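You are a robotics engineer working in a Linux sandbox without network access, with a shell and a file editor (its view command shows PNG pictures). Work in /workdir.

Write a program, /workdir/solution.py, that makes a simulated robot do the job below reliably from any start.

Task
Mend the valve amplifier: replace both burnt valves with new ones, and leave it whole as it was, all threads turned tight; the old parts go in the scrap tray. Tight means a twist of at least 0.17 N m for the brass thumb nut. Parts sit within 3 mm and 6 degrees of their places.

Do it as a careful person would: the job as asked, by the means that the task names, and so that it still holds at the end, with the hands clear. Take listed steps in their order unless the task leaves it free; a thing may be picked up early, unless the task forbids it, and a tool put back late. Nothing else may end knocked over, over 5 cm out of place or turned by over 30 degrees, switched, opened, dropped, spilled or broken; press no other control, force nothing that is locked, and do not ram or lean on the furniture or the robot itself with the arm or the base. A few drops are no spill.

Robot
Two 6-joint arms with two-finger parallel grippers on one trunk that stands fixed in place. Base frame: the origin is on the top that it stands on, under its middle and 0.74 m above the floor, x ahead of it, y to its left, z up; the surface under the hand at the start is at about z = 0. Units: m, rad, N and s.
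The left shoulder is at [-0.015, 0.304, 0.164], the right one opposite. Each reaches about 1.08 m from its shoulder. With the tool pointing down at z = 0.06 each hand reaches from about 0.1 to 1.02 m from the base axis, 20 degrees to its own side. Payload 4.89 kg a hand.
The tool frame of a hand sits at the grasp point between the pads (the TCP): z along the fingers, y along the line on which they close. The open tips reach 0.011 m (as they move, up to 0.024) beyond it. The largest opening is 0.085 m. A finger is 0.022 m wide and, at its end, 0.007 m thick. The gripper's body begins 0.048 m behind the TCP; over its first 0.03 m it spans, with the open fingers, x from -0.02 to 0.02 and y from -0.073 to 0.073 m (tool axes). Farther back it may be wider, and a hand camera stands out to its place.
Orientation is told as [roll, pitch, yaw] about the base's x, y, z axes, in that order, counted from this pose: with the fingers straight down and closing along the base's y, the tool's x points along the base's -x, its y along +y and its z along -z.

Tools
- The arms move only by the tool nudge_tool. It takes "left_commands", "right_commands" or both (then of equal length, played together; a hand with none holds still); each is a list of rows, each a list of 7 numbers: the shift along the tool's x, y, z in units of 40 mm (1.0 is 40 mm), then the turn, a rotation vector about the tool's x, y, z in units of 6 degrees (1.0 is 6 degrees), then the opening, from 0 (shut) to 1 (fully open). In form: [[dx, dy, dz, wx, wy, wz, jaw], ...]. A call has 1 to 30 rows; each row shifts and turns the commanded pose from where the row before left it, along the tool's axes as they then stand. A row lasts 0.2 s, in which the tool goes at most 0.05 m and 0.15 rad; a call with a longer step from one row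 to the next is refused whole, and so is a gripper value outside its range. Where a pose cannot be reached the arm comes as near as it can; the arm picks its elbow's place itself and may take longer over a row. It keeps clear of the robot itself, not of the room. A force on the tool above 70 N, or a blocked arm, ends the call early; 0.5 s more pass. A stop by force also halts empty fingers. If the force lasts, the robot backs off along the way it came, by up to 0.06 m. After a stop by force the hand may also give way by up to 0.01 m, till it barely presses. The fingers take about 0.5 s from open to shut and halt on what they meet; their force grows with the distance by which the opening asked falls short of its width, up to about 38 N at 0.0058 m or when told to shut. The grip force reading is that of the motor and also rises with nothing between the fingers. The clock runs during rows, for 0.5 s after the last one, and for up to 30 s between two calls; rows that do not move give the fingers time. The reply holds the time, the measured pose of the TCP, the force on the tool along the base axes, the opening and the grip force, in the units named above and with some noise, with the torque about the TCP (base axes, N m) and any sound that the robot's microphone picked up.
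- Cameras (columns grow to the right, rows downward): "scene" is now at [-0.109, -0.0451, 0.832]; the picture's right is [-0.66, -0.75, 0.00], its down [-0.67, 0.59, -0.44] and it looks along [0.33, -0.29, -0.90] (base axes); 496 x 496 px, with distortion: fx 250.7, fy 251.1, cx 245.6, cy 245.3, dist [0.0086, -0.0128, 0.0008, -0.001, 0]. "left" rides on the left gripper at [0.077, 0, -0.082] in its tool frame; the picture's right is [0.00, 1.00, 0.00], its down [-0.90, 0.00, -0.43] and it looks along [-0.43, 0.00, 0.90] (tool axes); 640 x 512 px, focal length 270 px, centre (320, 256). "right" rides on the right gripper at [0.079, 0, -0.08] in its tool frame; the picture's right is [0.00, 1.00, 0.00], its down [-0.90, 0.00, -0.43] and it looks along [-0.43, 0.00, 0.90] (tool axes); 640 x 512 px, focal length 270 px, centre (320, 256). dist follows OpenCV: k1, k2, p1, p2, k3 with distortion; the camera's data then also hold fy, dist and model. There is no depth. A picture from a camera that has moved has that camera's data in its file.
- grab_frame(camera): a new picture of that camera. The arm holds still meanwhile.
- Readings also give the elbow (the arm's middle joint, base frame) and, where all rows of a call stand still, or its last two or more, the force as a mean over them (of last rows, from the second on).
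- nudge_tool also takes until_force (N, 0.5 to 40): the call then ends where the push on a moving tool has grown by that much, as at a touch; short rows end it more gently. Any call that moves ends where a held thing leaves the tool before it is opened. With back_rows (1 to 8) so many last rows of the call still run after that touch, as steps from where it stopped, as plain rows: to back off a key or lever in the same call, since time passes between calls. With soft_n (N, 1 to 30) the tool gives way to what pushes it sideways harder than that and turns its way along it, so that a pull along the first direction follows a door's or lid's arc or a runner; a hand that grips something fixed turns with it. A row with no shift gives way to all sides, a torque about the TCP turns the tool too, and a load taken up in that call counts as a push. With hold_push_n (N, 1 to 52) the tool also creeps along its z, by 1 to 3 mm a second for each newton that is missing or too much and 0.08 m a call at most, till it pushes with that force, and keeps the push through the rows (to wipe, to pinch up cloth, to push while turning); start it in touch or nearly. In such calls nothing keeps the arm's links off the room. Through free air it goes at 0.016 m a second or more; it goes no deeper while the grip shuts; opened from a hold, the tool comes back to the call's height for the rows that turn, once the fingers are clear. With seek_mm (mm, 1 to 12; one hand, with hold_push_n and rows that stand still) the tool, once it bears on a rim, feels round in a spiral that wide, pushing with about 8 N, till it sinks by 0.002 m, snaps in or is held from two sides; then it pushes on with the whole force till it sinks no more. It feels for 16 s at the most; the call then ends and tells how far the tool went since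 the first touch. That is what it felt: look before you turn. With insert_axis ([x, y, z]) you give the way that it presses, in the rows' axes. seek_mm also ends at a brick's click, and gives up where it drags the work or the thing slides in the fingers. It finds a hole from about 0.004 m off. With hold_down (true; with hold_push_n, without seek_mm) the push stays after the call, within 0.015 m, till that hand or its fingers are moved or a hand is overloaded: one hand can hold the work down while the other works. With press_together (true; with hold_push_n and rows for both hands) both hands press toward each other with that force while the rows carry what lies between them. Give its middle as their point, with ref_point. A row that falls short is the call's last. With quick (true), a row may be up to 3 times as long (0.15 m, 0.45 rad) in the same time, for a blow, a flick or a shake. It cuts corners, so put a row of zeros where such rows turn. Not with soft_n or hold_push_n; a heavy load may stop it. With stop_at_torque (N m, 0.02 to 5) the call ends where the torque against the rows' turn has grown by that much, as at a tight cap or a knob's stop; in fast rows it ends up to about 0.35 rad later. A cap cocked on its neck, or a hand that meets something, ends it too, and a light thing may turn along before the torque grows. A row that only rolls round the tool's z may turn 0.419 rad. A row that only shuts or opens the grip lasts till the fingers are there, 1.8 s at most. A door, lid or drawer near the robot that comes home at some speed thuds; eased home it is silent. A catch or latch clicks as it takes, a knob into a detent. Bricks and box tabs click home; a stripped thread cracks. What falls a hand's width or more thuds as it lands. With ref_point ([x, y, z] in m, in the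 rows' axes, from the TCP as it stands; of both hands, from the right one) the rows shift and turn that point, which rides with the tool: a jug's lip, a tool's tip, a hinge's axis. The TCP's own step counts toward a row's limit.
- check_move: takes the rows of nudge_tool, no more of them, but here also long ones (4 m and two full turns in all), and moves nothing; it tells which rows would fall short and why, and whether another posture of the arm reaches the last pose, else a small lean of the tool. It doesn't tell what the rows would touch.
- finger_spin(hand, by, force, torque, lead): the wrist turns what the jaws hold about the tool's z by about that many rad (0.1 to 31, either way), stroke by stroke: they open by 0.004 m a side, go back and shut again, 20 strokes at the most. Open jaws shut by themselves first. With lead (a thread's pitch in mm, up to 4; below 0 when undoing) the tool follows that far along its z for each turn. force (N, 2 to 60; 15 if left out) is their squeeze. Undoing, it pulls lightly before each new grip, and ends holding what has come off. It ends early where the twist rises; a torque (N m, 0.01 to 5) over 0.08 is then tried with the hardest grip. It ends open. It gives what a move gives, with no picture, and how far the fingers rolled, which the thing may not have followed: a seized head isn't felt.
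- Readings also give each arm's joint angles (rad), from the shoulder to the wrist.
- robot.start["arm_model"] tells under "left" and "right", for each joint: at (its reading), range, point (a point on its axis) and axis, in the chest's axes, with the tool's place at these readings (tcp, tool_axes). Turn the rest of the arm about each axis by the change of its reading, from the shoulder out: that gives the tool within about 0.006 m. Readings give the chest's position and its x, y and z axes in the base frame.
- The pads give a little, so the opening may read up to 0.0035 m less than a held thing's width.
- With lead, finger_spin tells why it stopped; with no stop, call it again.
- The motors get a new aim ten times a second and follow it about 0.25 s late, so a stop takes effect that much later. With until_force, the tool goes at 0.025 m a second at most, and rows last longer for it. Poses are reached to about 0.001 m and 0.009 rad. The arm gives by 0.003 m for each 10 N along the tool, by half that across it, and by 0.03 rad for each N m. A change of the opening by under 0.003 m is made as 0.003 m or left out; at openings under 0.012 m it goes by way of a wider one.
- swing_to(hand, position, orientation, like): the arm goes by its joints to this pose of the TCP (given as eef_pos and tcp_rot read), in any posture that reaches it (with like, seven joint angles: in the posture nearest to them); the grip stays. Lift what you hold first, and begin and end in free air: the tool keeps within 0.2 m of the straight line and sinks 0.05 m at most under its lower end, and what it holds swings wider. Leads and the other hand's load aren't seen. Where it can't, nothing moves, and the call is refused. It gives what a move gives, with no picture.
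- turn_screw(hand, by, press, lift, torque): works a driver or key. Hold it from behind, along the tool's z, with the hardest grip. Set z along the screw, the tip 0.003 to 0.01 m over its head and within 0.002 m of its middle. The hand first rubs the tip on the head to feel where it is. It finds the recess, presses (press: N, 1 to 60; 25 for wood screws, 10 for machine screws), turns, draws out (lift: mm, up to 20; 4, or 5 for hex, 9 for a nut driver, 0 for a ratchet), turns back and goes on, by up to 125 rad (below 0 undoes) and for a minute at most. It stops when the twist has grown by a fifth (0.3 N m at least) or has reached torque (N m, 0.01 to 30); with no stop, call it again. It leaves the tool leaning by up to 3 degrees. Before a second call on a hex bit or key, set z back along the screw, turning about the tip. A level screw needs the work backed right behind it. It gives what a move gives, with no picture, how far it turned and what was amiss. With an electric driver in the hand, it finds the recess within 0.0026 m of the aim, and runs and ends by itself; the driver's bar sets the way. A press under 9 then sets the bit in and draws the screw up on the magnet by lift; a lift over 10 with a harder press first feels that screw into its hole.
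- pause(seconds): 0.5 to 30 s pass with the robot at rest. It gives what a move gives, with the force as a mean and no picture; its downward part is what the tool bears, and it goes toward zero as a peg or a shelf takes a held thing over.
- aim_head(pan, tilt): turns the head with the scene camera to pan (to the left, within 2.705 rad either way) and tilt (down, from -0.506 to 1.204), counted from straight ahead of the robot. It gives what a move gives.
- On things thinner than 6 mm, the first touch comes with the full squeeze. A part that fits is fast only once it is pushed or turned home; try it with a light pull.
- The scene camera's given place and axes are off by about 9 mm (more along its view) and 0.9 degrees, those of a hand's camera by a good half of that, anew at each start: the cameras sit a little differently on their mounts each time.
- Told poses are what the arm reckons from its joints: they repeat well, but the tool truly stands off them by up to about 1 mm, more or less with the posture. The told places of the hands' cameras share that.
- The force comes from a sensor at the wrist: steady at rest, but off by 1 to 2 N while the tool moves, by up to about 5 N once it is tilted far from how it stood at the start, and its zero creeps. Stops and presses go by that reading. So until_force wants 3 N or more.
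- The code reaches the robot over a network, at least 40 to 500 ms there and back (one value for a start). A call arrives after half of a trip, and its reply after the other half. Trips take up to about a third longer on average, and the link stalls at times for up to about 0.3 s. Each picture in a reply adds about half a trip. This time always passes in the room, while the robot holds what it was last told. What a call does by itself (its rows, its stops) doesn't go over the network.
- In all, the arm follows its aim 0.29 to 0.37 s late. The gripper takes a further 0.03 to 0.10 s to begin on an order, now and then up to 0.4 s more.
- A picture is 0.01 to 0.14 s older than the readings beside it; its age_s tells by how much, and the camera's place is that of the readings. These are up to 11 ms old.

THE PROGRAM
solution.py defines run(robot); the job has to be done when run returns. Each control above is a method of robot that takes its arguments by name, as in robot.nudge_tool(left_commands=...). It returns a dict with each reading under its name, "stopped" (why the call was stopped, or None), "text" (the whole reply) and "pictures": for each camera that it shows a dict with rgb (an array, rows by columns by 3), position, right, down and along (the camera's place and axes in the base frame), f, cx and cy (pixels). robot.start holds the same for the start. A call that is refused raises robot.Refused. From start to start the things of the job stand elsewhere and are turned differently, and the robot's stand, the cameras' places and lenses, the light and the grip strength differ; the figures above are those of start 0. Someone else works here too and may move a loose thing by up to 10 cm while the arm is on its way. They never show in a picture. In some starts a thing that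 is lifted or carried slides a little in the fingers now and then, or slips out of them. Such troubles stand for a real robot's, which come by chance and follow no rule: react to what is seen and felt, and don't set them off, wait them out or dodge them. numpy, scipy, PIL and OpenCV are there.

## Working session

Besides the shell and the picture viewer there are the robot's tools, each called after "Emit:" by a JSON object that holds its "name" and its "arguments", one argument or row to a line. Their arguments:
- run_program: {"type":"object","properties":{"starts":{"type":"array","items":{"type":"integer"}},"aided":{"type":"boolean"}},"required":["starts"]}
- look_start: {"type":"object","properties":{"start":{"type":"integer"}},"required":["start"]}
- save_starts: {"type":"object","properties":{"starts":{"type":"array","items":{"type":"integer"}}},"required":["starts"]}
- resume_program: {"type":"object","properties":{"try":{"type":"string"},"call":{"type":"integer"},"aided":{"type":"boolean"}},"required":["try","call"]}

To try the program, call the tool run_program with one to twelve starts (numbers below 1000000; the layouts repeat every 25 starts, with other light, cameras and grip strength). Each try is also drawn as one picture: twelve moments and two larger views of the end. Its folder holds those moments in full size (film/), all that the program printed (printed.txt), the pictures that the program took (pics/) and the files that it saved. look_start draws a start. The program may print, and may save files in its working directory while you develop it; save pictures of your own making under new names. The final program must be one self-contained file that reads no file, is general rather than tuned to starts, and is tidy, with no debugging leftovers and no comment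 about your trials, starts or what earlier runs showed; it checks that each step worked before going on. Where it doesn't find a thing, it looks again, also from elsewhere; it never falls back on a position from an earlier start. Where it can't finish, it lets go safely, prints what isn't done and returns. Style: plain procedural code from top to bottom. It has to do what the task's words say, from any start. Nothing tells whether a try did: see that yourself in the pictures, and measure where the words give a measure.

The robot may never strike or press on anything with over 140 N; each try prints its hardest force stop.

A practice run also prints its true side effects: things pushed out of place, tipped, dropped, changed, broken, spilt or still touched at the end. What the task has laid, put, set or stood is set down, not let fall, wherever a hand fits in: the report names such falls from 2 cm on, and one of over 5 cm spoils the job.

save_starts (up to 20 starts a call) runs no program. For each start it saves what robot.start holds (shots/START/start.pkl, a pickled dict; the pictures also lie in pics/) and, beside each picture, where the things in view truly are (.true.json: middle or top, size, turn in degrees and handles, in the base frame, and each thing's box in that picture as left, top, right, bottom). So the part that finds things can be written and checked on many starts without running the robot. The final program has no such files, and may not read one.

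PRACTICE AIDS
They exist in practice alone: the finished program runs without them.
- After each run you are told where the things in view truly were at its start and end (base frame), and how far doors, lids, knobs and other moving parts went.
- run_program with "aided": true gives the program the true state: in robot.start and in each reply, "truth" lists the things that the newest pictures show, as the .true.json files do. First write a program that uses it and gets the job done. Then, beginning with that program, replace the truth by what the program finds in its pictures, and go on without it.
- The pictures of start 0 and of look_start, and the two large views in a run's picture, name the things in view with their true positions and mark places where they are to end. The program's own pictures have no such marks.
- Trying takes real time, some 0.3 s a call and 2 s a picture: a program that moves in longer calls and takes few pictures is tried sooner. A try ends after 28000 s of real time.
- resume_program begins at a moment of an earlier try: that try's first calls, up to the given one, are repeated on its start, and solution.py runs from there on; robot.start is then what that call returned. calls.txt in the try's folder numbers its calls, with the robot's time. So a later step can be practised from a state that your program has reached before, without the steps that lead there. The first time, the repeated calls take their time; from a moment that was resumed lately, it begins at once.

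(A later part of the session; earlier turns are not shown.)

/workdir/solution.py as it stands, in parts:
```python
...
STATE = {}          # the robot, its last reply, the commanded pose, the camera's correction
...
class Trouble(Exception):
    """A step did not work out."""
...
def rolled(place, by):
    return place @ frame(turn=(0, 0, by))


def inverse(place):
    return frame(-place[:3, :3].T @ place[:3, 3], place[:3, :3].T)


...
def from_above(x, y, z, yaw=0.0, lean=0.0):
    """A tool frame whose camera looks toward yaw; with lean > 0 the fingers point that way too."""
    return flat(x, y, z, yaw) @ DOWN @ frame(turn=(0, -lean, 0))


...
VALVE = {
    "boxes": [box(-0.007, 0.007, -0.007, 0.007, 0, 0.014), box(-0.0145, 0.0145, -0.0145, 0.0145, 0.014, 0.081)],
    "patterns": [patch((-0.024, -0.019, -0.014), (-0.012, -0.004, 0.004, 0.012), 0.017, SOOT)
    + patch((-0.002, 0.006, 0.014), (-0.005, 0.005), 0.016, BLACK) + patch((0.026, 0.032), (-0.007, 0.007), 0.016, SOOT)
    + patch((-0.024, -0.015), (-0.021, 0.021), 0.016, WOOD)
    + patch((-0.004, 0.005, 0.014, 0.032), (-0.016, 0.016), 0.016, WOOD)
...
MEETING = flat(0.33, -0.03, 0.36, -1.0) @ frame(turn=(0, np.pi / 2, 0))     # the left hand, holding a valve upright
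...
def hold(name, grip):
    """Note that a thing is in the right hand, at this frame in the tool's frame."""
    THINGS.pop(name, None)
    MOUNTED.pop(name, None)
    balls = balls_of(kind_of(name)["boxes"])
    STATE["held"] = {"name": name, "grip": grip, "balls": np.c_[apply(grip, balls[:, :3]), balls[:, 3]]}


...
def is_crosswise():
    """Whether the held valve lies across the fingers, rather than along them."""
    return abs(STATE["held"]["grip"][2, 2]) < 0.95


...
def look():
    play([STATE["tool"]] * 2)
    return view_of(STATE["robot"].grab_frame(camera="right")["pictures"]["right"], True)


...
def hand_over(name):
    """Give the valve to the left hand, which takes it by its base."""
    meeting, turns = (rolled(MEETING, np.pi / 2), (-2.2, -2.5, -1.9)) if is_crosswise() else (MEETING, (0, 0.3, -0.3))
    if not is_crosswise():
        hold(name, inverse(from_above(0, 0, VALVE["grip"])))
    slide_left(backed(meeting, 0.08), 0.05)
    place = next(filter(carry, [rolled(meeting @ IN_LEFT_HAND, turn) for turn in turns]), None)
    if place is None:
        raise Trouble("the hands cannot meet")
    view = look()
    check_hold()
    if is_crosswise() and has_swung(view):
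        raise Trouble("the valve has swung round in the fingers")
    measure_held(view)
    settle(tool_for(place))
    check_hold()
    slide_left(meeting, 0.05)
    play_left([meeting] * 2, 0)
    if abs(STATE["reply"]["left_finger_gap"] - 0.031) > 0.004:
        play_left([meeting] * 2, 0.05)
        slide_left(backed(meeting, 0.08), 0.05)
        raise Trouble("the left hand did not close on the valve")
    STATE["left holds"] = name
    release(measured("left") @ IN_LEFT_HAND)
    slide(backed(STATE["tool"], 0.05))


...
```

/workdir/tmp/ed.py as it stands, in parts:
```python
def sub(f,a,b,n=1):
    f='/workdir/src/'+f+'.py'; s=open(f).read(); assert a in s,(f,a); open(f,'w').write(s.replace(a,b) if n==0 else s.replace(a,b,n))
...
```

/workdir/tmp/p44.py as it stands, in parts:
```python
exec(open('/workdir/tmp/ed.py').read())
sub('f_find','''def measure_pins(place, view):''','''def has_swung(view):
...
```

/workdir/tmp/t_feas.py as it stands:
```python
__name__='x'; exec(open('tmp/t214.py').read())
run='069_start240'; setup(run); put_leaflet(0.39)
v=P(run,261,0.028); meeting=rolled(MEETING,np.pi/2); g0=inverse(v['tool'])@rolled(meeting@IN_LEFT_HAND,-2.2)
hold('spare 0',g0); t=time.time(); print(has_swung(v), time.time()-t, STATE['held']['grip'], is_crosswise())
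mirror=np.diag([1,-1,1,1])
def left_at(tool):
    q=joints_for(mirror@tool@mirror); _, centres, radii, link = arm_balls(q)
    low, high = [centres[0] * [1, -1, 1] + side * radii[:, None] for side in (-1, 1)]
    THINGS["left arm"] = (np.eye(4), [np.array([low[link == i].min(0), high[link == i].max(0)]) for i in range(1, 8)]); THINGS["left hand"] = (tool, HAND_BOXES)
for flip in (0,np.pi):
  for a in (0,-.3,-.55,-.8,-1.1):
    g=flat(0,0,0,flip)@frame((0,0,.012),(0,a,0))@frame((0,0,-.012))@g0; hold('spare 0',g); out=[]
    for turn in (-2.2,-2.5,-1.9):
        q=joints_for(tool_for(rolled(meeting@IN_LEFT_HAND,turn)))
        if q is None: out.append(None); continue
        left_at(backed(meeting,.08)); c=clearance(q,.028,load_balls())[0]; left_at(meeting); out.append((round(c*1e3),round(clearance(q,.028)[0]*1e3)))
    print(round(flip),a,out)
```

```bash
cd /workdir; sed -n 300,366p src/h_job.py; sed -n 466,600p src/h_job.py; grep -n "handy" src/*.py; grep -n "def is_crosswise" -A8 src/*.py
```

```text
def scrap_places():
    """Frames in the tray for a valve, lying or nearly so, best first: to one side, and away from the other one."""
    places = []
    taken = [apply(other, np.linspace(0.01 * UP, 0.07 * UP, 5)) for other in STATE["scrapped"].values()]
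    taken = np.vstack(taken or [np.zeros(3)])
    for x, y, yaw in product(np.linspace(-0.024, 0.024, 5), np.linspace(-0.04, 0.04, 7), np.arange(24) * np.pi / 12):
        spot = flat(x, y, TRAY_FLOOR, yaw)
        spare = np.min([0.051, 0.071] - np.abs(apply(spot, corners(box(-0.041, 0.041, -0.012, 0.012, 0, 0)))[:, :2]))
        axis = apply(spot, np.linspace((-0.03, 0, 0), (0.03, 0, 0), 5))
        away = np.linalg.norm(axis[:, None, :2] - taken[:, :2], axis=2).min()
        for tilt in (0,) if is_crosswise() else (0.35, 0.55, 0.75):
            pose = spot @ frame((-0.027, 0, 0), (0, -tilt, 0)) @ frame((0.027, 0, 0)) @ VALVE["rest"]
            if spare > 0.002:
                places.append((min(spare, 0.006) + min(away, 0.04) - 0.015 * tilt, pose))
    return [pose for _, pose in sorted(places, key=lambda item: -item[0])]


def bring_to_tray():
    """Carry the held valve over a free place in the tray; returns that place in the tray's frame."""
    places = (pose for pose in scrap_places() if room_at(tool_for(place_of("tray") @ pose), 0.045) > 0.003)
    for pose in islice(places, 12):
        if carry(shifted(place_of("tray") @ pose, 0.05 * UP)):
            return pose
    raise Trouble("the hand cannot get at the tray")


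def scrap(name):
    """Pull a burnt valve and lay it in the tray."""
    if holding() or not is_in_tray(place_of(name)):
        take(name, 0.125 if name in MOUNTED else 0.06)
        if not is_crosswise():
            hold(name, inverse(from_above(0, 0, VALVE["grip"])))
        pose, _ = approach("tray", bring_to_tray)
        place = place_of("tray") @ pose
        slide(tool_for(shifted(place, 0.045 * UP)))
        if lower(place, 0.004) > 0.035:
            rise(HOVER)
            raise Trouble("the valve does not go down into the tray")
        release(place)
        if not locate("tray", look()):
            find("tray")
        if not is_in_tray(place):
            STATE["fallen"] = name
            raise Trouble("the tray was not under the valve any more")
    STATE["scrapped"][name] = inverse(place_of("tray")) @ THINGS.pop(name)[0]


def place_left_arm(joints, gap):
    """Swing the left arm to a posture, with the right hand up over its own side of the bench, out of the way."""
    if np.abs(np.delete(STATE["reply"]["left_joint angles"], 2) - joints).max() < 0.03:
        return
    if "amplifier" in THINGS and not any(travel(from_above(x, y, 0.36)) for x, y in STANDS):
        raise Trouble("the right hand cannot make way")
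    swing_left(joints, gap)


def fold_left_arm():
    """Stand the left arm upright over its own foot, where it is out of the way."""
    place_left_arm([0.6, 0.0, 0.45, 0.45, np.pi / 2, STATE["reply"]["left_joint angles"][6]], 0.085)


def bring_left_arm():
    mirror = np.diag([1, -1, 1, 1])
    place_left_arm(joints_for(mirror @ backed(rolled(MEETING, np.pi / 2), 0.08) @ mirror), 0.05)
    check_hold()




def recover():
    """After a mishap: get the hand into free air, and find what has slipped out of a hand."""
    STATE["tool"] = measured()
    if holding() and has_slipped():
        note_fall(holding(), "right")
        STATE["held"] = None
    if STATE["left holds"] and STATE["reply"]["left_finger_gap"] < 0.02:
        note_fall(STATE["left holds"], "left")
        STATE["left holds"] = None
    if STATE["tool"][2, 3] < 0.25:
        rise(0.05, 0.012)
    if STATE["fallen"]:
        find_fallen(STATE["fallen"])
        STATE["fallen"] = None


def attempt(step, *what):
    """Do a step, and after a mishap go on with it from where things are."""
    for count, margin in enumerate(MARGINS):
        STATE["margin"] = margin
        try:
            if count:
                recover()
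            return step(*what)
        except (Trouble, STATE["robot"].Refused) as trouble:
            print(f"{step.__name__}: {trouble}")
    raise Trouble(f"{step.__name__} failed again and again")


def let_go():
    """Set down what the hands hold, on a free place or else on whatever is under it."""
    try:
        if STATE["left holds"]:
            take_back(STATE["left holds"])
        if holding() and is_valve(holding()):
            scrap(holding())
        elif holding():
            set_aside(holding(), 0.05)
    except (Trouble, STATE["robot"].Refused):
        if holding():
            rise(0.03 - STATE["tool"][2, 3], 0.004, until_force=5)
            release(measured() @ STATE["held"]["grip"])


def get_ready():
    for hand in ("left", "right"):
        attempt(take_working_posture, hand)
    attempt(fold_left_arm)
    attempt(find_amplifier)
    attempt(find_tray)
    attempt(clear_way_to_spares)
    for name in ("cage", "bar"):
        keep_room_for(name)


def open_amplifier():
    for nut in NUTS:
        attempt(undo_nut, nut)
    attempt(set_aside, "cage", 0.13)
    attempt(set_aside, "bar", 0.05)


def swap_valves():
    attempt(find_missing_spares)
    burnt = attempt(burnt_valves)
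    for valve in burnt:
        attempt(scrap, valve)
    for spare, socket in zip(SPARES, burnt):
        attempt(plug_in, spare, socket)
    attempt(fold_left_arm)


def close_amplifier():
    attempt(refit, "bar", 0.06, 0.029)
    attempt(refit, "cage", 0.13, 0.0165)
    for nut in NUTS:
        attempt(tighten_nut, nut)


def slide_amplifier_back():
    steps = np.arange(-0.035, 0.036, 0.005)
    for _ in range(2):
        home = place_of("amplifier") @ STATE["way home"]
        if np.any(np.greater(apart(place_of("amplifier"), home), (0.035, 0.35))):
            goals, leeway = amplifier_places(home, steps, steps, (-0.1, 0, 0.1))
            attempt(drag_amplifier, goals[np.argsort(effort(home, goals) - leeway)][::4])
    if np.any(np.greater(apart(np.eye(4), STATE["way home"]), (0.045, 0.5))):
        raise Trouble("the amplifier does not go back to its place")


def draw_hand_back():
    rise(0.05)
    for tool in sorted([from_above(0.3, y, 0.4) for y in (-0.3, -0.2, -0.1)], key=lambda tool: -room_at(tool, 0.085)):
        if travel(tool):
            return


def run(robot):
    STATE.update({"robot": robot, "reply": robot.start, "gap": 0.085, "fix": np.eye(4),
                  "held": None, "left holds": None, "fallen": None, "turned": 0.0, "way home": np.eye(4),
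                  "clutter": np.ones(GRID.shape[:2], np.float32), "vacated": False, "blocked": [], "scrapped": {},
                  "margin": MARGINS[0]})
    STATE.update({"tool": measured(), "first view": view_of(robot.start["pictures"]["right"], True)})
    THINGS.update(trunk=TRUNK, neck=NECK)
    put_leaflet(FAR_LIMIT)
    to_do = [get_ready, open_amplifier, swap_valves, close_amplifier, slide_amplifier_back, draw_hand_back]
    try:
        while to_do:
            to_do[0]()
            to_do.pop(0)
        print("The amplifier is mended.")
    except (Trouble, robot.Refused) as trouble:
        print(f"Stopped: {trouble}. Not done:", ", ".join(part.__name__.replace("_", " ") for part in to_do))
        let_go()
src/f_find.py:231:        STATE["handy"] = False
src/g_hand.py:25:            "skew": skew, "handy": along > 0.05 and lean > -0.1 and not skew}
src/g_hand.py:29:    """A grip from above. It is a handy one if it is upright and in the middle, and has room at the thing's seat."""
src/g_hand.py:32:    handy = not lean and not along
src/g_hand.py:33:    if handy and name in LONG_PARTS and "amplifier" in THINGS:
src/g_hand.py:34:        handy = room_at(place_of("amplifier") @ SEATS[name] @ tool, 0.045, [name, *MOUNTED]) > -0.001
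src/g_hand.py:35:    return {"tool": tool, "held": inverse(tool), "gap": kind["width"] + 0.016, "skew": 0, "handy": handy}
src/g_hand.py:38:def handy_valve_grips(offsets=(0,), places=(0.058,)):
src/g_hand.py:49:    return handy_valve_grips((0, 0.0035, -0.0035), (0.058, 0.052, 0.064)) + odd_valve_grips((0, 0.4, -0.4, 0.7, -0.7))
src/g_hand.py:63:    return sorted(grips, key=lambda grip: not grip["handy"])
src/g_hand.py:67:    """Grips on the ends of the tipped cage's handle. A handy one is at a slant that lets the hand stand it up."""
src/g_hand.py:72:        grips.append({"tool": tool, "held": inverse(tool), "gap": 0.068, "skew": 0, "handy": lean > 0.3})
src/g_hand.py:84:def handy_tools(name):
src/g_hand.py:85:    """The tool's frames for taking the held part up again in a handy way; failing that, the one that it has now."""
src/g_hand.py:87:        grips = handy_valve_grips()
src/g_hand.py:90:    return [grip["tool"] for grip in grips if grip["handy"]] or [inverse(STATE["held"]["grip"])]
src/g_hand.py:212:    if is_valve(name) and grip["handy"] and abs(grip["held"][2, 2]) < 0.95 and width > VALVE["width"] + 0.0012:
src/g_hand.py:213:        grip = {"held": grip["held"] @ END_FOR_END, "handy": False}      # too wide for the glass: this is the base
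src/g_hand.py:217:    STATE["handy"], STATE["pins known"], STATE["blocked"] = grip["handy"], False, []
src/g_hand.py:307:    """Take a part and set it down on the bench, where the hand can take it up again in a handy way."""
src/g_hand.py:310:    set_down(name, [handy_tools(name)])
src/g_hand.py:348:    STATE["handy"] = False
src/h_job.py:139:    """Take a part from the bench in a handy way. Where it lies awkwardly, lay it elsewhere first."""
src/h_job.py:142:        if STATE["handy"]:
src/h_job.py:145:    raise Trouble(f"the {name} cannot be taken in a handy way")
src/h_job.py:156:    STATE["handy"] = False
src/h_job.py:159:        set_down("cage", [handy_tools("cage")], on_edge(0.027, 0.28))
src/h_job.py:162:        set_down("tipped bar", [flat(0, 0.016) @ handy_tools("tipped bar")], on_edge(0.006, 0.65))
src/h_job.py:219:    STATE["handy"] = True
src/h_job.py:238:    STATE["handy"] = False
src/e_things.py:250:def is_crosswise():
src/e_things.py-251-    """Whether the held valve lies across the fingers, rather than along them."""
src/e_things.py-252-    return abs(STATE["held"]["grip"][2, 2]) < 0.95
src/e_things.py-253-
src/e_things.py-254-
src/e_things.py-255-def middle_of(name):
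src/e_things.py-256-    return apply(place_of(name), (0, 0, 0.04 if is_valve(name) else 0.01))
src/e_things.py-257-
src/e_things.py-258-
```

```bash
cd /workdir; sed -e 's/for turn in (-2.2,-2.5,-1.9)/for turn in (-2.2,-2.5,-1.9,-2.8,-3.1,-1.6,-1.3)/' tmp/t_feas.py > tmp/t_feas2.py; time python3 tmp/t_feas2.py
```

```text
cal 0.9215813350615684 [ 0.2379 -0.2707] -59.36301815042918
True 1.5929396152496338 [[-0.9345 -0.0008 -0.356   0.0302]
 [-0.0037  1.      0.0076 -0.0012]
 [ 0.3559  0.0084 -0.9345  0.0753]
 [ 0.      0.      0.      1.    ]] True
0 0 [(53, 19), (53, 19), None, (53, 22), (53, 22), None, (28, 10)]
0 -0.3 [None, (53, 20), None, (53, 20), None, None, (40, 20)]
0 -0.55 [None, None, None, None, None, None, None]
0 -0.8 [(53, 20), (53, 20), (53, 20), (26, 20), None, None, None]
0 -1.1 [(46, 21), (24, 21), (53, 21), (4, 4), (-4, -4), None, None]
3 0 [(53, 19), (53, 19), (50, 19), (53, 22), (53, 22), (37, 16), (28, 10)]
3 -0.3 [(53, 20), (53, 20), (53, 20), (53, 20), None, (46, 20), (40, 20)]
3 -0.55 [(53, 20), (53, 20), (53, 20), None, None, (52, 20), (49, 20)]
3 -0.8 [(53, 20), (53, 20), (53, 20), (26, 20), None, (52, 20), (52, 20)]
3 -1.1 [(46, 21), (24, 21), (53, 21), (4, 4), (-4, -4), (53, 21), (52, 20)]
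real	0m4.229s
user	0m4.337s
sys	0m0.240s
```

```bash
cd /workdir; sed -n 130,150p src/h_job.py; sed -n 195,360p src/g_hand.py
```

```text
    if name not in THINGS:
        return False
    start, place = joints_for(STATE["tool"]), place_of(name)
    return any(room_in_taking(name, grip) > 0.001
               and find_path(start, joints_for(backed(place @ grip["tool"], HOVER)), grip["gap"])
               for grip in islice(some_of(usable_grips(name)), 0, 8, 3))


def fetch(name, height):
    """Take a part from the bench in a handy way. Where it lies awkwardly, lay it elsewhere first."""
    for _ in range(3):
        take(name, height)
        if STATE["handy"]:
            return
        set_aside(name, height)
    raise Trouble(f"the {name} cannot be taken in a handy way")


def on_edge(y, roll):
    """The pose of a part that is rolled about the edge of its foot at y."""
    return frame((0, y, 0), (-roll, 0, 0)) @ frame((0, -y, 0))
        set_upright(name)
    if holding() == name:
        return
    if name not in MOUNTED and not can_take(name):
        make_room([name])
    try:
        grip = close_in(name)
    except Trouble:
        if name == "tipped cage" or is_valve(name) and place_of(name)[2, 2] < 0.3:
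            draw_free(name)
        raise
    width = set_jaws(0)
    if abs(width - kind_of(name)["width"] - 0.001) > 0.0055:
        set_jaws(grip["gap"])
        slide(backed(STATE["tool"], HOVER))
        STATE["fallen"] = None if is_seated(name) else name
        raise Trouble(f"the jaws did not close on the {name}")
    if is_valve(name) and grip["handy"] and abs(grip["held"][2, 2]) < 0.95 and width > VALVE["width"] + 0.0012:
        grip = {"held": grip["held"] @ END_FOR_END, "handy": False}      # too wide for the glass: this is the base
    if name not in MOUNTED:
        note_vacated(*THINGS[name])
    hold(name, grip["held"])
    STATE["handy"], STATE["pins known"], STATE["blocked"] = grip["handy"], False, []
    rise(0.02, 0.003)
    check_hold()
    rise(height - 0.02, 0.012)
    check_hold()
    if name in LONG_PARTS:
        measure_long_part(look())


def tool_for(place):
    """The tool frame that brings the held thing to this frame."""
    return place @ inverse(STATE["held"]["grip"])


def carry(place):
    """Take the held thing to a frame through free air; False where there is no way."""
    done = travel(tool_for(place))
    check_hold()
    return done


def height_over(place):
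    return measured()[2, 3] - tool_for(place)[2, 3]


def lower(place, first=0.0):
    """Bring the held thing straight down on a frame, slowly from the height of its first touch on.

    Returns how far above that frame it has come to rest.
    """
    if height_over(place) < first + 0.008 or not rise(first + 0.006 - height_over(place), 0.005, until_force=6):
        rise(-0.012 - height_over(place), 0.001, until_force=4)
    check_hold()
    return height_over(place)


def release(place):
    """Let go of the held thing, which stays at this frame, and draw the hand back."""
    name, STATE["held"] = holding(), None
    put(name, place)
    set_jaws(reading("finger_gap") + 0.017)
    slide(backed(STATE["tool"], HOVER), 0.012)


def free_spots(name):
    """Frames on the bare bench where a part is out of the way of the work, best first."""
    kind = kind_of(name)
    extent = apply(kind["rest"], np.vstack([corners(bounds) for bounds in kind["boxes"]]))
    low, high = extent.min(0), extent.max(0)
    tall = high[2] > 0.05
    room, slack = STATE["unsure"].copy(), np.full(GRID.shape[:2], 0.1)
    for other, (place, boxes) in THINGS.items():
        away = box_distance(GRID + 0.01 * UP, place, boxes)
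        room = np.minimum(room, away)
        if other in SPARES or other == "tray" and tall:
            slack = np.minimum(slack, away)
    if tall:
        room = np.minimum(room, np.linalg.norm(GRID[..., :2] - FOOT, axis=2) - SHOULDER_SWEEP + 0.01)
    x, y = place_of("amplifier")[:2, 3]
    yaws = np.arange(24) * np.pi / 12
    spots = np.array(list(product(np.arange(0.06, 0.46, 0.01), y + np.arange(-0.4, 0.45, 0.01), yaws)))
    outline = [a + 1j * b for a in np.linspace(low[0], high[0], 12) for b in (low[1], 0, high[1])] + [0.02j, -0.02j]
    points = spots[:, :1] + 1j * spots[:, 1:2] + np.exp(1j * spots[:, 2:]) * outline
    cells = (np.dstack([points.real, points.imag]) - GRID[0, 0, :2]) / 0.004
    room, slack = [sample(np.float32(field), cells).min(1) for field in (room, slack)]
    worth = 2 * np.minimum(room, 0.03) + slack - 0.08 * np.hypot(spots[:, 0] - x, spots[:, 1] - y)
    order = [i for i in np.argsort(-worth) if room[i] > 0.006]
    return [flat(*spots[i, :2], 0, spots[i, 2]) @ kind["rest"] for i in order[::len(order) // 3000 + 1]]


def set_down(name, needs, pose=np.eye(4)):
    """Set the held part on a free spot of the bench, in this pose; returns the spot.

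    needs are lists of frames for the tool there; the hand has to have room at one frame out of each.
    """
    spots = (spot for spot in free_spots(name) if room_at(tool_for(spot @ pose), 0.045, load=load_balls()) > 0.005
             and all(any(room_at(spot @ tool, 0.045) > 0.007 for tool in tools) for tools in needs))
    spot = next((spot for spot in some_of(spots) if carry(shifted(spot @ pose, 0.04 * UP))), None)
    if spot is None:
        raise Trouble(f"there is no room to set the {name} down")
    measure_held(look())
    if not -0.01 < lower(spot @ pose) < (0.018 if is_valve(name) else 0.008):
        THINGS[f"something {len(THINGS)}"] = (spot, kind_of(name)["boxes"])
        rise(HOVER)
        raise Trouble(f"the bench is not bare where the {name} was to go")
    release(spot @ pose)
    return spot


def set_aside(name, height):
    """Take a part and set it down on the bench, where the hand can take it up again in a handy way."""
    take(name, height)
    THINGS.pop("room for the " + name.split()[-1], None)
    set_down(name, [handy_tools(name)])


def bring_over(seat, height):
    if not carry(shifted(place_of("amplifier") @ seat, UP * height)):
        raise Trouble(f"the {holding()} cannot be brought to the amplifier")


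def line_up(seat, height):
    """Bring the held thing to this height over a frame on the amplifier, and look at both."""
    measure_held(approach("amplifier", lambda: bring_over(seat, height))[1])
    check_hold()


def seat_on(seat, clear, first, deep):
    """Lower the held thing over its studs, from the height clear on, till it is less than deep above its seat.

    first is the height at which it meets the studs. Where it catches there, the hand feels for the way;
    if that does not help, the thing has to be taken anew.
    """
    line_up(seat, clear)
    settle(tool_for(shifted(place_of("amplifier") @ seat, UP * clear)))
    for turn in (0, 0, 0.012, -0.012, 0.024, -0.024, 0):
        rise(first + 0.007 - height_over(place_of("amplifier") @ seat), 0.005, until_force=8)
        view = look()
        check_hold()
        measure("amplifier", view, place_of("amplifier"))
        measure_held(view)
        place = place_of("amplifier") @ rolled(seat, turn)
        settle(tool_for(shifted(place, UP * (first + 0.006))))
        if lower(place, first) < deep:
            return
        felt = play([STATE["tool"]] * 2, hold_push_n=8, seek_mm=4)
        check_hold()
        if "sank" in (felt or "") and height_over(place) < deep + 0.002:
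            return
        rise(0.003)
    rise(clear - first, 0.008)
    STATE["handy"] = False
    raise Trouble(f"the {holding()} does not go into its place")


def mount(name, seat):
    release(place_of("amplifier") @ seat)
    MOUNTED[name] = seat
```

```bash
cd /workdir; grep -l "hands cannot meet" runs/*/printed.txt | head; cat > tmp/p45.py <<'E'
exec(open('/workdir/tmp/ed.py').read())
sub('h_job','''    meeting, turns = (rolled(MEETING, np.pi / 2), (-2.2, -2.5, -1.9)) if is_crosswise() else (MEETING, (0, 0.3, -0.3))
    if not is_crosswise():
        hold(name, inverse(from_above(0, 0, VALVE["grip"])))
''','''    if is_crosswise():
        meeting, turns = rolled(MEETING, np.pi / 2), (-2.2, -2.5, -1.9, -2.8, -1.3)
    else:
        meeting, turns = MEETING, (0, 0.3, -0.3)
        hold(name, inverse(from_above(0, 0, VALVE["grip"])))
''')
sub('h_job','''    if place is None:
        raise Trouble("the hands cannot meet")
    view = look()
''','''    if place is None:
        STATE["handy"] = not is_crosswise()
        raise Trouble("the hands cannot meet")
    view = look()
''')
E
python3 tmp/p45.py; ./build.sh; cat build.sh; awk 'length>120' solution.py | wc -l; python3 -m pyflakes solution.py 2>/dev/null | head; python3 -c "import solution"; grep -n "print(\|open(\|truth\|imwrite\|\.save" solution.py; sed -n 185,196p src/g_hand.py; grep -n "def fit_held" -A22 solution.py; grep -n "def measure_held" -A16 solution.py; wc -l solution.py
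```

```text
2328 solution.py
#!/bin/bash
cd /workdir
cat src/a_head.py src/b_arm.py src/c_move.py src/d_see.py src/e_things.py src/f_find.py src/g_hand.py src/h_job.py "$@" > solution.py
python3 -m py_compile solution.py && wc -l solution.py
0
2240:            print(f"{step.__name__}: {trouble}")
2325:        print("The amplifier is mended.")
2327:        print(f"Stopped: {trouble}. Not done:", ", ".join(part.__name__.replace("_", " ") for part in to_do))
                rise(-press)
                lag = 4 * press * shift / np.linalg.norm(shift)
                slide(shifted(STATE["tool"], shift + lag), 0.003, until_force=12 if is_valve(name) else 22)
                slide(backed(STATE["tool"], HOVER))
                return find_fallen(name)


def take(name, height):
    """Grip a thing and lift it by this height, unless the hand has it already."""
    if f"tipped {name}" in (*THINGS, holding()):
        set_upright(name)
    if holding() == name:
1243:def fit_held(view, grip, spans):
1244-    """The held thing's frame in the tool's, within spans of this one, and the share of its edges that fit."""
1245-    name = holding()
1246-    model, place = {**model_of(name), "pivot": inverse(grip) @ frame((0, 0, 0.012))}, view["tool"] @ grip
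1247-    place, share = fit([view], model, place, kind_of(name)["play"], scan([view], model, place, spans)[1])
1248-    return inverse(view["tool"]) @ place, share
1249-
1250-
1251-def measure_held(view):
1252-    """See how the thing in the hand really sits."""
1253-    spans = (0.007, 0, 0.009, 0, 3.3 * kind_of(holding())["play"][4], 0)
1254-    grip, share = fit_held(view, STATE["held"]["grip"], spans)
1255-    if share > 0.5:
1256-        hold(holding(), grip)
1257-
1258-
1259-def measure_long_part(view):
1260-    """See where the jaws have caught a long part, which may have been moved lengthwise as they came."""
1261-    grip, end = STATE["held"]["grip"], kind_of(holding())["boxes"][-1][1, 0]
1262-    fits = {along: fit_held(view, grip @ flat(along, 0), (0.007, 0, 0.004, 0, 0, 0))
1263-            for along in np.arange(-7, 8) * 0.012 if abs(along) < end}
1264-    along = max(fits, key=lambda along: fits[along][1] + 0.08 * (along == 0))
1265-    if along:
1251:def measure_held(view):
1252-    """See how the thing in the hand really sits."""
1253-    spans = (0.007, 0, 0.009, 0, 3.3 * kind_of(holding())["play"][4], 0)
1254-    grip, share = fit_held(view, STATE["held"]["grip"], spans)
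1255-    if share > 0.5:
1256-        hold(holding(), grip)
1257-
1258-
1259-def measure_long_part(view):
1260-    """See where the jaws have caught a long part, which may have been moved lengthwise as they came."""
1261-    grip, end = STATE["held"]["grip"], kind_of(holding())["boxes"][-1][1, 0]
1262-    fits = {along: fit_held(view, grip @ flat(along, 0), (0.007, 0, 0.004, 0, 0, 0))
1263-            for along in np.arange(-7, 8) * 0.012 if abs(along) < end}
1264-    along = max(fits, key=lambda along: fits[along][1] + 0.08 * (along == 0))
1265-    if along:
1266-        hold(holding(), fits[along][0])
1267-        STATE["handy"] = False
2328 solution.py
```

```bash
cd /workdir; cp solution.py final_070.py; rm -rf src_070; cp -r src src_070
```

```text
(no output)
```

Emit:
{"name": "run_program", "arguments": {
  "starts": [240,244,245,246,247,248,249,250,251,252,253,254]
}}

```text
start 240: the program ran to its end; ended at 1615 s after 487 calls; force stops 0; side effects: none; picture: runs/070_start240/film.png
truly, at the start (base frame, m): valve amplifier middle [0.262, -0.256, 0.086], turned -59.0 degrees; valve cage middle [0.238, -0.27, 0.117], turned -59.0 degrees; valve middle [0.23, -0.567, 0.015], turned -116.0 degrees; valve middle [0.339, -0.474, 0.015], turned 161.0 degrees; brass thumb nut middle [0.198, -0.203, 0.165], turned -59.0 degrees; brass thumb nut middle [0.278, -0.337, 0.165], turned -59.0 degrees; burnt valve middle [0.26, -0.308, 0.099], turned -59.0 degrees; scrap tray top [0.345, 0.028, 0.004], turned -95.0 degrees; amplifier leaflet middle [0.535, -0.225, 0.233], turned -90.0 degrees; valve holder middle [0.246, -0.48, 0.011], turned -90.0 degrees; white mini plug middle [0.299, -0.596, 0.006], turned 91.0 degrees; scrap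 tray middle [0.345, 0.028, 0.016], turned -95.0 degrees; white synth lead middle [0.417, -0.613, 0.002]; white mini plug middle [0.3, -0.636, 0.006], turned 91.0 degrees
truly, at the end (base frame, m): valve amplifier middle [0.261, -0.26, 0.086], turned -61.0 degrees; valve cage middle [0.237, -0.273, 0.117], turned -61.0 degrees; valve middle [0.215, -0.235, 0.099], turned 119.0 degrees; brass thumb nut middle [0.199, -0.205, 0.165], turned -118.0 degrees; brass thumb nut middle [0.275, -0.341, 0.165], turned 121.0 degrees; burnt valve middle [0.31, 0.029, 0.019], turned 0.0 degrees; burnt valve middle [0.383, 0.023, 0.019], turned -162.0 degrees; scrap tray top [0.345, 0.028, 0.004], turned -95.0 degrees; amplifier leaflet middle [0.535, -0.225, 0.233], turned -90.0 degrees
The amplifier is mended.

start 244: the program ran to its end; ended at 1787 s after 508 calls; force stops 0; side effects: none; picture: runs/070_start244/film.png
truly, at the start (base frame, m): valve amplifier middle [0.307, -0.334, 0.086], turned -57.0 degrees; valve cage middle [0.283, -0.349, 0.117], turned -57.0 degrees; valve middle [0.169, -0.587, 0.015], turned -81.0 degrees; valve middle [0.259, -0.595, 0.015], turned -132.0 degrees; brass thumb nut middle [0.241, -0.283, 0.165], turned -57.0 degrees; brass thumb nut middle [0.325, -0.415, 0.165], turned -57.0 degrees; burnt valve middle [0.259, -0.312, 0.099], turned -57.0 degrees; scrap tray top [0.395, -0.071, 0.004], turned -102.0 degrees; amplifier leaflet middle [0.585, -0.275, 0.233], turned -90.0 degrees; valve holder middle [0.296, -0.53, 0.011], turned -90.0 degrees; scrap tray middle [0.395, -0.071, 0.016], turned -102.0 degrees
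truly, at the end (base frame, m): valve amplifier middle [0.303, -0.337, 0.086], turned -58.0 degrees; valve cage middle [0.279, -0.351, 0.117], turned -58.0 degrees; valve middle [0.256, -0.314, 0.099], turned 122.0 degrees; brass thumb nut middle [0.239, -0.285, 0.165], turned 73.0 degrees; brass thumb nut middle [0.321, -0.418, 0.165], turned -89.0 degrees; burnt valve middle [0.354, -0.07, 0.019], turned -4.0 degrees; burnt valve middle [0.408, -0.078, 0.019], turned -5.0 degrees; scrap tray top [0.395, -0.071, 0.004], turned -102.0 degrees; amplifier leaflet middle [0.585, -0.275, 0.233], turned -90.0 degrees; scrap tray middle [0.395, -0.071, 0.016], turned -102.0 degrees
undo_nut: a move through the air fell short (stopped in row 4 (right hand): the held thing left the tool; the commanded pose is now the measured one)
The amplifier is mended.

start 245: the program ran to its end; ended at 1707 s after 541 calls; force stops 0; side effects: none; picture: runs/070_start245/film.png
truly, at the start (base frame, m): valve amplifier middle [0.285, -0.292, 0.086], turned -69.0 degrees; valve cage middle [0.258, -0.301, 0.117], turned -69.0 degrees; valve middle [0.309, -0.598, 0.015], turned -113.0 degrees; valve middle [0.258, -0.301, 0.099], turned -69.0 degrees; valve middle [0.17, -0.484, 0.015], turned -109.0 degrees; brass thumb nut middle [0.231, -0.228, 0.165], turned -69.0 degrees; brass thumb nut middle [0.286, -0.374, 0.165], turned -69.0 degrees; burnt valve middle [0.274, -0.343, 0.099], turned -69.0 degrees; scrap tray top [0.328, -0.023, 0.004], turned -100.0 degrees; amplifier leaflet middle [0.585, -0.275, 0.233], turned -90.0 degrees; tape machine knob middle [0.421, 0.085, 0.009], turned -90.0 degrees; scrap tray middle [0.328, -0.023, 0.016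], turned -100.0 degrees; valve holder middle [0.366, -0.512, 0.011], turned -70.0 degrees; reel platter middle [0.361, 0.115, 0.006], turned -90.0 degrees
truly, at the end (base frame, m): valve amplifier middle [0.281, -0.29, 0.086], turned -69.0 degrees; valve cage middle [0.255, -0.302, 0.117], turned -68.0 degrees; valve middle [0.255, -0.301, 0.099], turned -69.0 degrees; brass thumb nut middle [0.227, -0.228, 0.165], turned -87.0 degrees; brass thumb nut middle [0.283, -0.373, 0.165], turned -149.0 degrees; burnt valve middle [0.278, -0.022, 0.019], turned 5.0 degrees; burnt valve middle [0.345, -0.037, 0.019], turned -11.0 degrees; scrap tray top [0.327, -0.023, 0.004], turned -100.0 degrees; amplifier leaflet middle [0.585, -0.275, 0.233], turned -90.0 degrees; scrap tray middle [0.327, -0.023, 0.016], turned -100.0 degrees
refit: the bar has slipped out of the fingers
The amplifier is mended.

start 246: the program ran to its end; ended at 1616 s after 518 calls; force stops 0; side effects: none; picture: runs/070_start246/film.png
truly, at the start (base frame, m): valve amplifier middle [0.22, -0.182, 0.086], turned -84.0 degrees; valve cage middle [0.192, -0.185, 0.117], turned -84.0 degrees; valve middle [0.415, -0.285, 0.015], turned 147.0 degrees; valve middle [0.415, -0.506, 0.015], turned -72.0 degrees; brass thumb nut middle [0.184, -0.107, 0.165], turned -84.0 degrees; brass thumb nut middle [0.199, -0.263, 0.165], turned -84.0 degrees; scrap tray top [0.256, 0.076, 0.004], turned -125.0 degrees; amplifier leaflet middle [0.585, -0.175, 0.233], turned -90.0 degrees; valve holder middle [0.337, -0.434, 0.011], turned -114.0 degrees
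truly, at the end (base frame, m): valve amplifier middle [0.217, -0.18, 0.086], turned -83.0 degrees; valve cage middle [0.19, -0.184, 0.117], turned -83.0 degrees; valve middle [0.184, -0.14, 0.099], turned -83.0 degrees; valve middle [0.195, -0.227, 0.099], turned -83.0 degrees; brass thumb nut middle [0.18, -0.106, 0.165], turned -109.0 degrees; brass thumb nut middle [0.198, -0.261, 0.165], turned -118.0 degrees; burnt valve middle [0.226, 0.089, 0.019], turned -17.0 degrees; burnt valve middle [0.279, 0.05, 0.019], turned -16.0 degrees; scrap tray top [0.256, 0.076, 0.004], turned -125.0 degrees; amplifier leaflet middle [0.585, -0.175, 0.233], turned -90.0 degrees
The amplifier is mended.

start 247: the program ran to its end; ended at 1520 s after 456 calls; force stops 0; side effects: none; picture: runs/070_start247/film.png
truly, at the start (base frame, m): valve amplifier middle [0.237, -0.164, 0.086], turned -55.0 degrees; valve cage middle [0.214, -0.18, 0.117], turned -55.0 degrees; valve middle [0.375, -0.487, 0.015], turned -47.0 degrees; valve middle [0.201, -0.372, 0.015], turned 16.0 degrees; brass thumb nut middle [0.169, -0.116, 0.165], turned -55.0 degrees; brass thumb nut middle [0.259, -0.243, 0.165], turned -55.0 degrees; scrap tray top [0.29, 0.097, 0.004], turned -74.0 degrees; amplifier leaflet middle [0.585, -0.175, 0.233], turned -90.0 degrees
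truly, at the end (base frame, m): valve amplifier middle [0.236, -0.164, 0.086], turned -54.0 degrees; valve cage middle [0.213, -0.18, 0.117], turned -54.0 degrees; valve middle [0.239, -0.216, 0.099], turned 126.0 degrees; brass thumb nut middle [0.168, -0.117, 0.165], turned -108.0 degrees; brass thumb nut middle [0.258, -0.244, 0.165], turned -113.0 degrees; burnt valve middle [0.322, 0.117, 0.019], turned -146.0 degrees; burnt valve middle [0.261, 0.097, 0.019], turned -159.0 degrees; scrap tray top [0.29, 0.098, 0.004], turned -73.0 degrees; amplifier leaflet middle [0.585, -0.175, 0.233], turned -90.0 degrees; valve holder middle [0.384, -0.41, 0.011], turned -82.0 degrees
refit: the jaws did not close on the bar
The amplifier is mended.

start 248: the program ran to its end; ended at 1473 s after 414 calls; force stops 0; side effects: none; picture: runs/070_start248/film.png
truly, at the start (base frame, m): valve amplifier middle [0.315, -0.496, 0.086], turned -113.0 degrees; valve cage middle [0.289, -0.485, 0.117], turned -113.0 degrees; valve middle [0.33, -0.78, 0.015], turned 12.0 degrees; valve middle [0.154, -0.658, 0.015], turned 38.0 degrees; brass thumb nut middle [0.32, -0.413, 0.165], turned -113.0 degrees; brass thumb nut middle [0.259, -0.557, 0.165], turned -113.0 degrees; burnt valve middle [0.306, -0.445, 0.099], turned -113.0 degrees; scrap tray top [0.399, -0.217, 0.004], turned -95.0 degrees; empty gold reel middle [0.468, -0.002, 0.013], turned -90.0 degrees; tape machine knob middle [0.421, -0.115, 0.009], turned -90.0 degrees; tape machine leaflet middle [0.648, 0.26, 0.218], turned -90.0 degrees; reel nut middle [0.361, -0.015, 0.007], turned -90.0 degrees; reel platter middle [0.361, -0.085, 0.006], turned -90.0 degrees; guide roller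 middle [0.361, 0.05, 0.009], turned -90.0 degrees; pinch roller middle [0.301, -0.015, 0.009], turned -90.0 degrees; tape machine knob middle [0.301, -0.085, 0.009], turned -90.0 degrees
truly, at the end (base frame, m): valve amplifier middle [0.314, -0.495, 0.086], turned -113.0 degrees; valve cage middle [0.288, -0.484, 0.117], turned -113.0 degrees; valve middle [0.306, -0.443, 0.099], turned 67.0 degrees; valve middle [0.289, -0.484, 0.099], turned -113.0 degrees; valve middle [0.272, -0.525, 0.099], turned 67.0 degrees; brass thumb nut middle [0.319, -0.413, 0.165], turned -142.0 degrees; brass thumb nut middle [0.258, -0.556, 0.165], turned -47.0 degrees; burnt valve middle [0.349, -0.213, 0.019], turned 9.0 degrees; burnt valve middle [0.431, -0.23, 0.019], turned 12.0 degrees; scrap tray top [0.399, -0.217, 0.004], turned -95.0 degrees; amplifier leaflet middle [0.585, -0.475, 0.233], turned -90.0 degrees; scrap tray middle [0.399, -0.217, 0.016], turned -95.0 degrees; tape machine knob middle [0.301, -0.085, 0.009], turned -90.0 degrees; tape machine knob middle [0.421, -0.115, 0.009], turned -90.0 degrees
The amplifier is mended.

start 249: the program ran to its end; ended at 1542 s after 499 calls; force stops 0; side effects: none; picture: runs/070_start249/film.png
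truly, at the start (base frame, m): valve amplifier middle [0.246, -0.278, 0.086], turned -70.0 degrees; valve cage middle [0.22, -0.288, 0.117], turned -70.0 degrees; valve middle [0.423, -0.513, 0.015], turned 66.0 degrees; valve middle [0.147, -0.557, 0.015], turned -17.0 degrees; brass thumb nut middle [0.193, -0.215, 0.165], turned -70.0 degrees; brass thumb nut middle [0.247, -0.361, 0.165], turned -70.0 degrees; scrap tray top [0.253, -0.036, 0.004], turned -107.0 degrees; amplifier leaflet middle [0.585, -0.275, 0.233], turned -90.0 degrees; tape machine knob middle [0.421, 0.085, 0.009], turned -90.0 degrees
truly, at the end (base frame, m): valve amplifier middle [0.243, -0.283, 0.086], turned -70.0 degrees; valve cage middle [0.217, -0.293, 0.117], turned -70.0 degrees; valve middle [0.232, -0.334, 0.099], turned 110.0 degrees; brass thumb nut middle [0.19, -0.22, 0.165], turned -160.0 degrees; brass thumb nut middle [0.244, -0.366, 0.165], turned -94.0 degrees; burnt valve middle [0.213, -0.026, 0.019], turned -2.0 degrees; burnt valve middle [0.276, -0.053, 0.019], turned -27.0 degrees; scrap tray top [0.253, -0.036, 0.004], turned -107.0 degrees; amplifier leaflet middle [0.585, -0.275, 0.233], turned -90.0 degrees; scrap tray middle [0.253, -0.036, 0.016], turned -107.0 degrees
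The amplifier is mended.

start 250: the program ran to its end; ended at 1590 s after 477 calls; force stops 0; side effects: none; picture: runs/070_start250/film.png
truly, at the start (base frame, m): valve amplifier middle [0.262, -0.31, 0.086], turned -73.0 degrees; valve cage middle [0.235, -0.319, 0.117], turned -73.0 degrees; valve middle [0.228, -0.527, 0.015], turned -108.0 degrees; valve middle [0.287, -0.648, 0.015], turned 41.0 degrees; brass thumb nut middle [0.212, -0.244, 0.165], turned -73.0 degrees; brass thumb nut middle [0.258, -0.393, 0.165], turned -73.0 degrees; scrap tray top [0.182, -0.069, 0.004], turned -84.0 degrees; amplifier leaflet middle [0.535, -0.325, 0.233], turned -90.0 degrees; tape machine knob middle [0.371, 0.035, 0.009], turned -90.0 degrees; empty gold reel middle [0.418, 0.148, 0.013], turned -90.0 degrees
truly, at the end (base frame, m): valve amplifier middle [0.266, -0.312, 0.086], turned -71.0 degrees; valve cage middle [0.239, -0.322, 0.117], turned -71.0 degrees; brass thumb nut middle [0.214, -0.248, 0.165], turned -60.0 degrees; brass thumb nut middle [0.265, -0.395, 0.165], turned -110.0 degrees; burnt valve middle [0.232, -0.061, 0.019], turned -6.0 degrees; burnt valve middle [0.152, -0.079, 0.019], turned -53.0 degrees; scrap tray top [0.182, -0.069, 0.004], turned -84.0 degrees; amplifier leaflet middle [0.535, -0.325, 0.233], turned -90.0 degrees; scrap tray middle [0.182, -0.069, 0.016], turned -84.0 degrees
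The amplifier is mended.

start 251: the program ran to its end; ended at 1518 s after 431 calls; force stops 0; side effects: none; picture: runs/070_start251/film.png
truly, at the start (base frame, m): valve amplifier middle [0.223, -0.65, 0.086], turned -85.0 degrees; valve cage middle [0.195, -0.652, 0.117], turned -85.0 degrees; valve middle [0.303, -0.885, 0.015], turned 90.0 degrees; valve middle [0.406, -0.836, 0.015], turned -50.0 degrees; brass thumb nut middle [0.189, -0.574, 0.165], turned -85.0 degrees; brass thumb nut middle [0.201, -0.73, 0.165], turned -85.0 degrees; scrap tray top [0.225, -0.337, 0.004], turned -58.0 degrees; tape machine leaflet middle [0.648, 0.16, 0.218], turned -90.0 degrees; amplifier leaflet middle [0.585, -0.575, 0.233], turned -90.0 degrees; empty gold reel middle [0.468, -0.102, 0.013], turned -90.0 degrees; guide roller middle [0.361, -0.05, 0.009], turned -90.0 degrees; reel nut middle [0.361, -0.115, 0.007], turned -90.0 degrees; tape machine knob middle [0.421, -0.215, 0.009], turned -90.0 degrees; tape machine middle [0.381, 0.16, 0.063], turned -90.0 degrees; reel platter middle [0.361, -0.185, 0.006], turned -90.0 degrees; capstan sleeve middle [0.301, -0.05, 0.009], turned -90.0 degrees
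truly, at the end (base frame, m): valve amplifier middle [0.223, -0.649, 0.086], turned -85.0 degrees; valve cage middle [0.195, -0.651, 0.117], turned -86.0 degrees; valve middle [0.191, -0.608, 0.099], turned 95.0 degrees; brass thumb nut middle [0.188, -0.574, 0.165], turned -114.0 degrees; brass thumb nut middle [0.201, -0.729, 0.165], turned -114.0 degrees; burnt valve middle [0.249, -0.31, 0.019], turned 52.0 degrees; burnt valve middle [0.199, -0.359, 0.019], turned -165.0 degrees; scrap tray top [0.224, -0.336, 0.004], turned -58.0 degrees; scrap tray middle [0.224, -0.336, 0.016], turned -58.0 degrees; tape machine knob middle [0.301, -0.185, 0.009], turned -90.0 degrees; reel platter middle [0.361, -0.185, 0.006], turned -90.0 degrees; roller cap middle [0.246, -0.17, 0.006], turned -90.0 degrees; tape machine knob middle [0.421, -0.215, 0.009], turned -90.0 degrees; pinch roller middle [0.301, -0.115, 0.009], turned -90.0 degrees; reel nut middle [0.361, -0.115, 0.007], turned -90.0 degrees; roller cap middle [0.246, -0.11, 0.006], turned -90.0 degrees
The amplifier is mended.

start 252: the program ran to its end; ended at 1413 s after 423 calls; force stops 0; side effects: none; picture: runs/070_start252/film.png
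truly, at the start (base frame, m): valve amplifier middle [0.228, -0.656, 0.086], turned -52.0 degrees; valve cage middle [0.206, -0.673, 0.117], turned -52.0 degrees; valve middle [0.185, -0.892, 0.015], turned 159.0 degrees; valve middle [0.206, -0.673, 0.099], turned -52.0 degrees; valve middle [0.396, -0.875, 0.015], turned 90.0 degrees; brass thumb nut middle [0.158, -0.612, 0.165], turned -52.0 degrees; brass thumb nut middle [0.255, -0.734, 0.165], turned -52.0 degrees; burnt valve middle [0.179, -0.639, 0.099], turned -52.0 degrees; burnt valve middle [0.233, -0.708, 0.099], turned -52.0 degrees; scrap tray top [0.308, -0.366, 0.004], turned -97.0 degrees; tape machine leaflet middle [0.598, 0.11, 0.218], turned -90.0 degrees; amplifier leaflet middle [0.535, -0.625, 0.233], turned -90.0 degrees; guide roller middle [0.311, -0.1, 0.009], turned -90.0 degrees; valve holder middle [0.283, -0.893, 0.011], turned -89.0 degrees; empty gold reel middle [0.418, -0.152, 0.013], turned -90.0 degrees; tape machine middle [0.331, 0.11, 0.063], turned -90.0 degrees
truly, at the end (base frame, m): valve amplifier middle [0.228, -0.656, 0.086], turned -52.0 degrees; valve cage middle [0.206, -0.672, 0.117], turned -52.0 degrees; valve middle [0.178, -0.639, 0.099], turned 128.0 degrees; valve middle [0.206, -0.673, 0.099], turned -52.0 degrees; valve middle [0.233, -0.708, 0.099], turned -142.0 degrees; brass thumb nut middle [0.158, -0.612, 0.165], turned -47.0 degrees; brass thumb nut middle [0.254, -0.734, 0.165], turned -43.0 degrees; burnt valve middle [0.34, -0.366, 0.019], turned 8.0 degrees; burnt valve middle [0.3, -0.372, 0.019], turned 172.0 degrees; scrap tray top [0.308, -0.366, 0.004], turned -97.0 degrees; scrap tray middle [0.308, -0.366, 0.016], turned -97.0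 degrees; tape machine knob middle [0.371, -0.265, 0.009], turned -90.0 degrees; reel platter middle [0.311, -0.235, 0.006], turned -90.0 degrees; tape machine knob middle [0.251, -0.235, 0.009], turned -90.0 degrees; reel nut middle [0.311, -0.165, 0.007], turned -90.0 degrees; roller cap middle [0.196, -0.22, 0.006], turned -90.0 degrees
The amplifier is mended.

start 253: the program ran to its end; ended at 1453 s after 436 calls; force stops 0; side effects: none; picture: runs/070_start253/film.png
truly, at the start (base frame, m): valve amplifier middle [0.218, -0.141, 0.086], turned -86.0 degrees; valve cage middle [0.19, -0.142, 0.117], turned -86.0 degrees; valve middle [0.347, -0.324, 0.015], turned 63.0 degrees; valve middle [0.168, -0.304, 0.015], turned -143.0 degrees; brass thumb nut middle [0.185, -0.065, 0.165], turned -86.0 degrees; brass thumb nut middle [0.195, -0.22, 0.165], turned -86.0 degrees; scrap tray top [0.292, 0.073, 0.004], turned -79.0 degrees; amplifier leaflet middle [0.585, -0.175, 0.233], turned -90.0 degrees; valve holder middle [0.296, -0.43, 0.011], turned -90.0 degrees
truly, at the end (base frame, m): valve amplifier middle [0.217, -0.141, 0.086], turned -86.0 degrees; valve cage middle [0.189, -0.144, 0.117], turned -86.0 degrees; valve middle [0.192, -0.187, 0.099], turned -86.0 degrees; brass thumb nut middle [0.184, -0.065, 0.165], turned -141.0 degrees; brass thumb nut middle [0.193, -0.221, 0.165], turned -113.0 degrees; burnt valve middle [0.34, 0.095, 0.019], turned 26.0 degrees; burnt valve middle [0.267, 0.065, 0.019], turned -16.0 degrees; scrap tray top [0.292, 0.075, 0.004], turned -78.0 degrees; amplifier leaflet middle [0.585, -0.175, 0.233], turned -90.0 degrees
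plug_in: the jaws did not close on the spare 0
The amplifier is mended.

start 254: the program ran to its end; ended at 1477 s after 431 calls; force stops 0; side effects: none; picture: runs/070_start254/film.png
truly, at the start (base frame, m): valve amplifier middle [0.235, -0.183, 0.086], turned -87.0 degrees; valve cage middle [0.208, -0.184, 0.117], turned -87.0 degrees; valve middle [0.42, -0.34, 0.015], turned -109.0 degrees; valve middle [0.418, -0.277, 0.015], turned -127.0 degrees; brass thumb nut middle [0.204, -0.106, 0.165], turned -87.0 degrees; brass thumb nut middle [0.211, -0.262, 0.165], turned -87.0 degrees; scrap tray top [0.176, 0.046, 0.004], turned -95.0 degrees; amplifier leaflet middle [0.585, -0.175, 0.233], turned -90.0 degrees; valve holder middle [0.296, -0.43, 0.011], turned -90.0 degrees; white mini plug middle [0.321, -0.545, 0.006], turned 90.0 degrees
truly, at the end (base frame, m): valve amplifier middle [0.235, -0.183, 0.086], turned -87.0 degrees; valve cage middle [0.206, -0.185, 0.117], turned -87.0 degrees; valve middle [0.209, -0.229, 0.099], turned -87.0 degrees; valve middle [0.204, -0.141, 0.099], turned -87.0 degrees; brass thumb nut middle [0.203, -0.107, 0.165], turned 114.0 degrees; brass thumb nut middle [0.211, -0.262, 0.165], turned -78.0 degrees; burnt valve middle [0.218, 0.039, 0.019], turned -16.0 degrees; burnt valve middle [0.163, 0.038, 0.019], turned -33.0 degrees; scrap tray top [0.176, 0.046, 0.004], turned -95.0 degrees; amplifier leaflet middle [0.585, -0.175, 0.233], turned -90.0 degrees
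The amplifier is mended.
```

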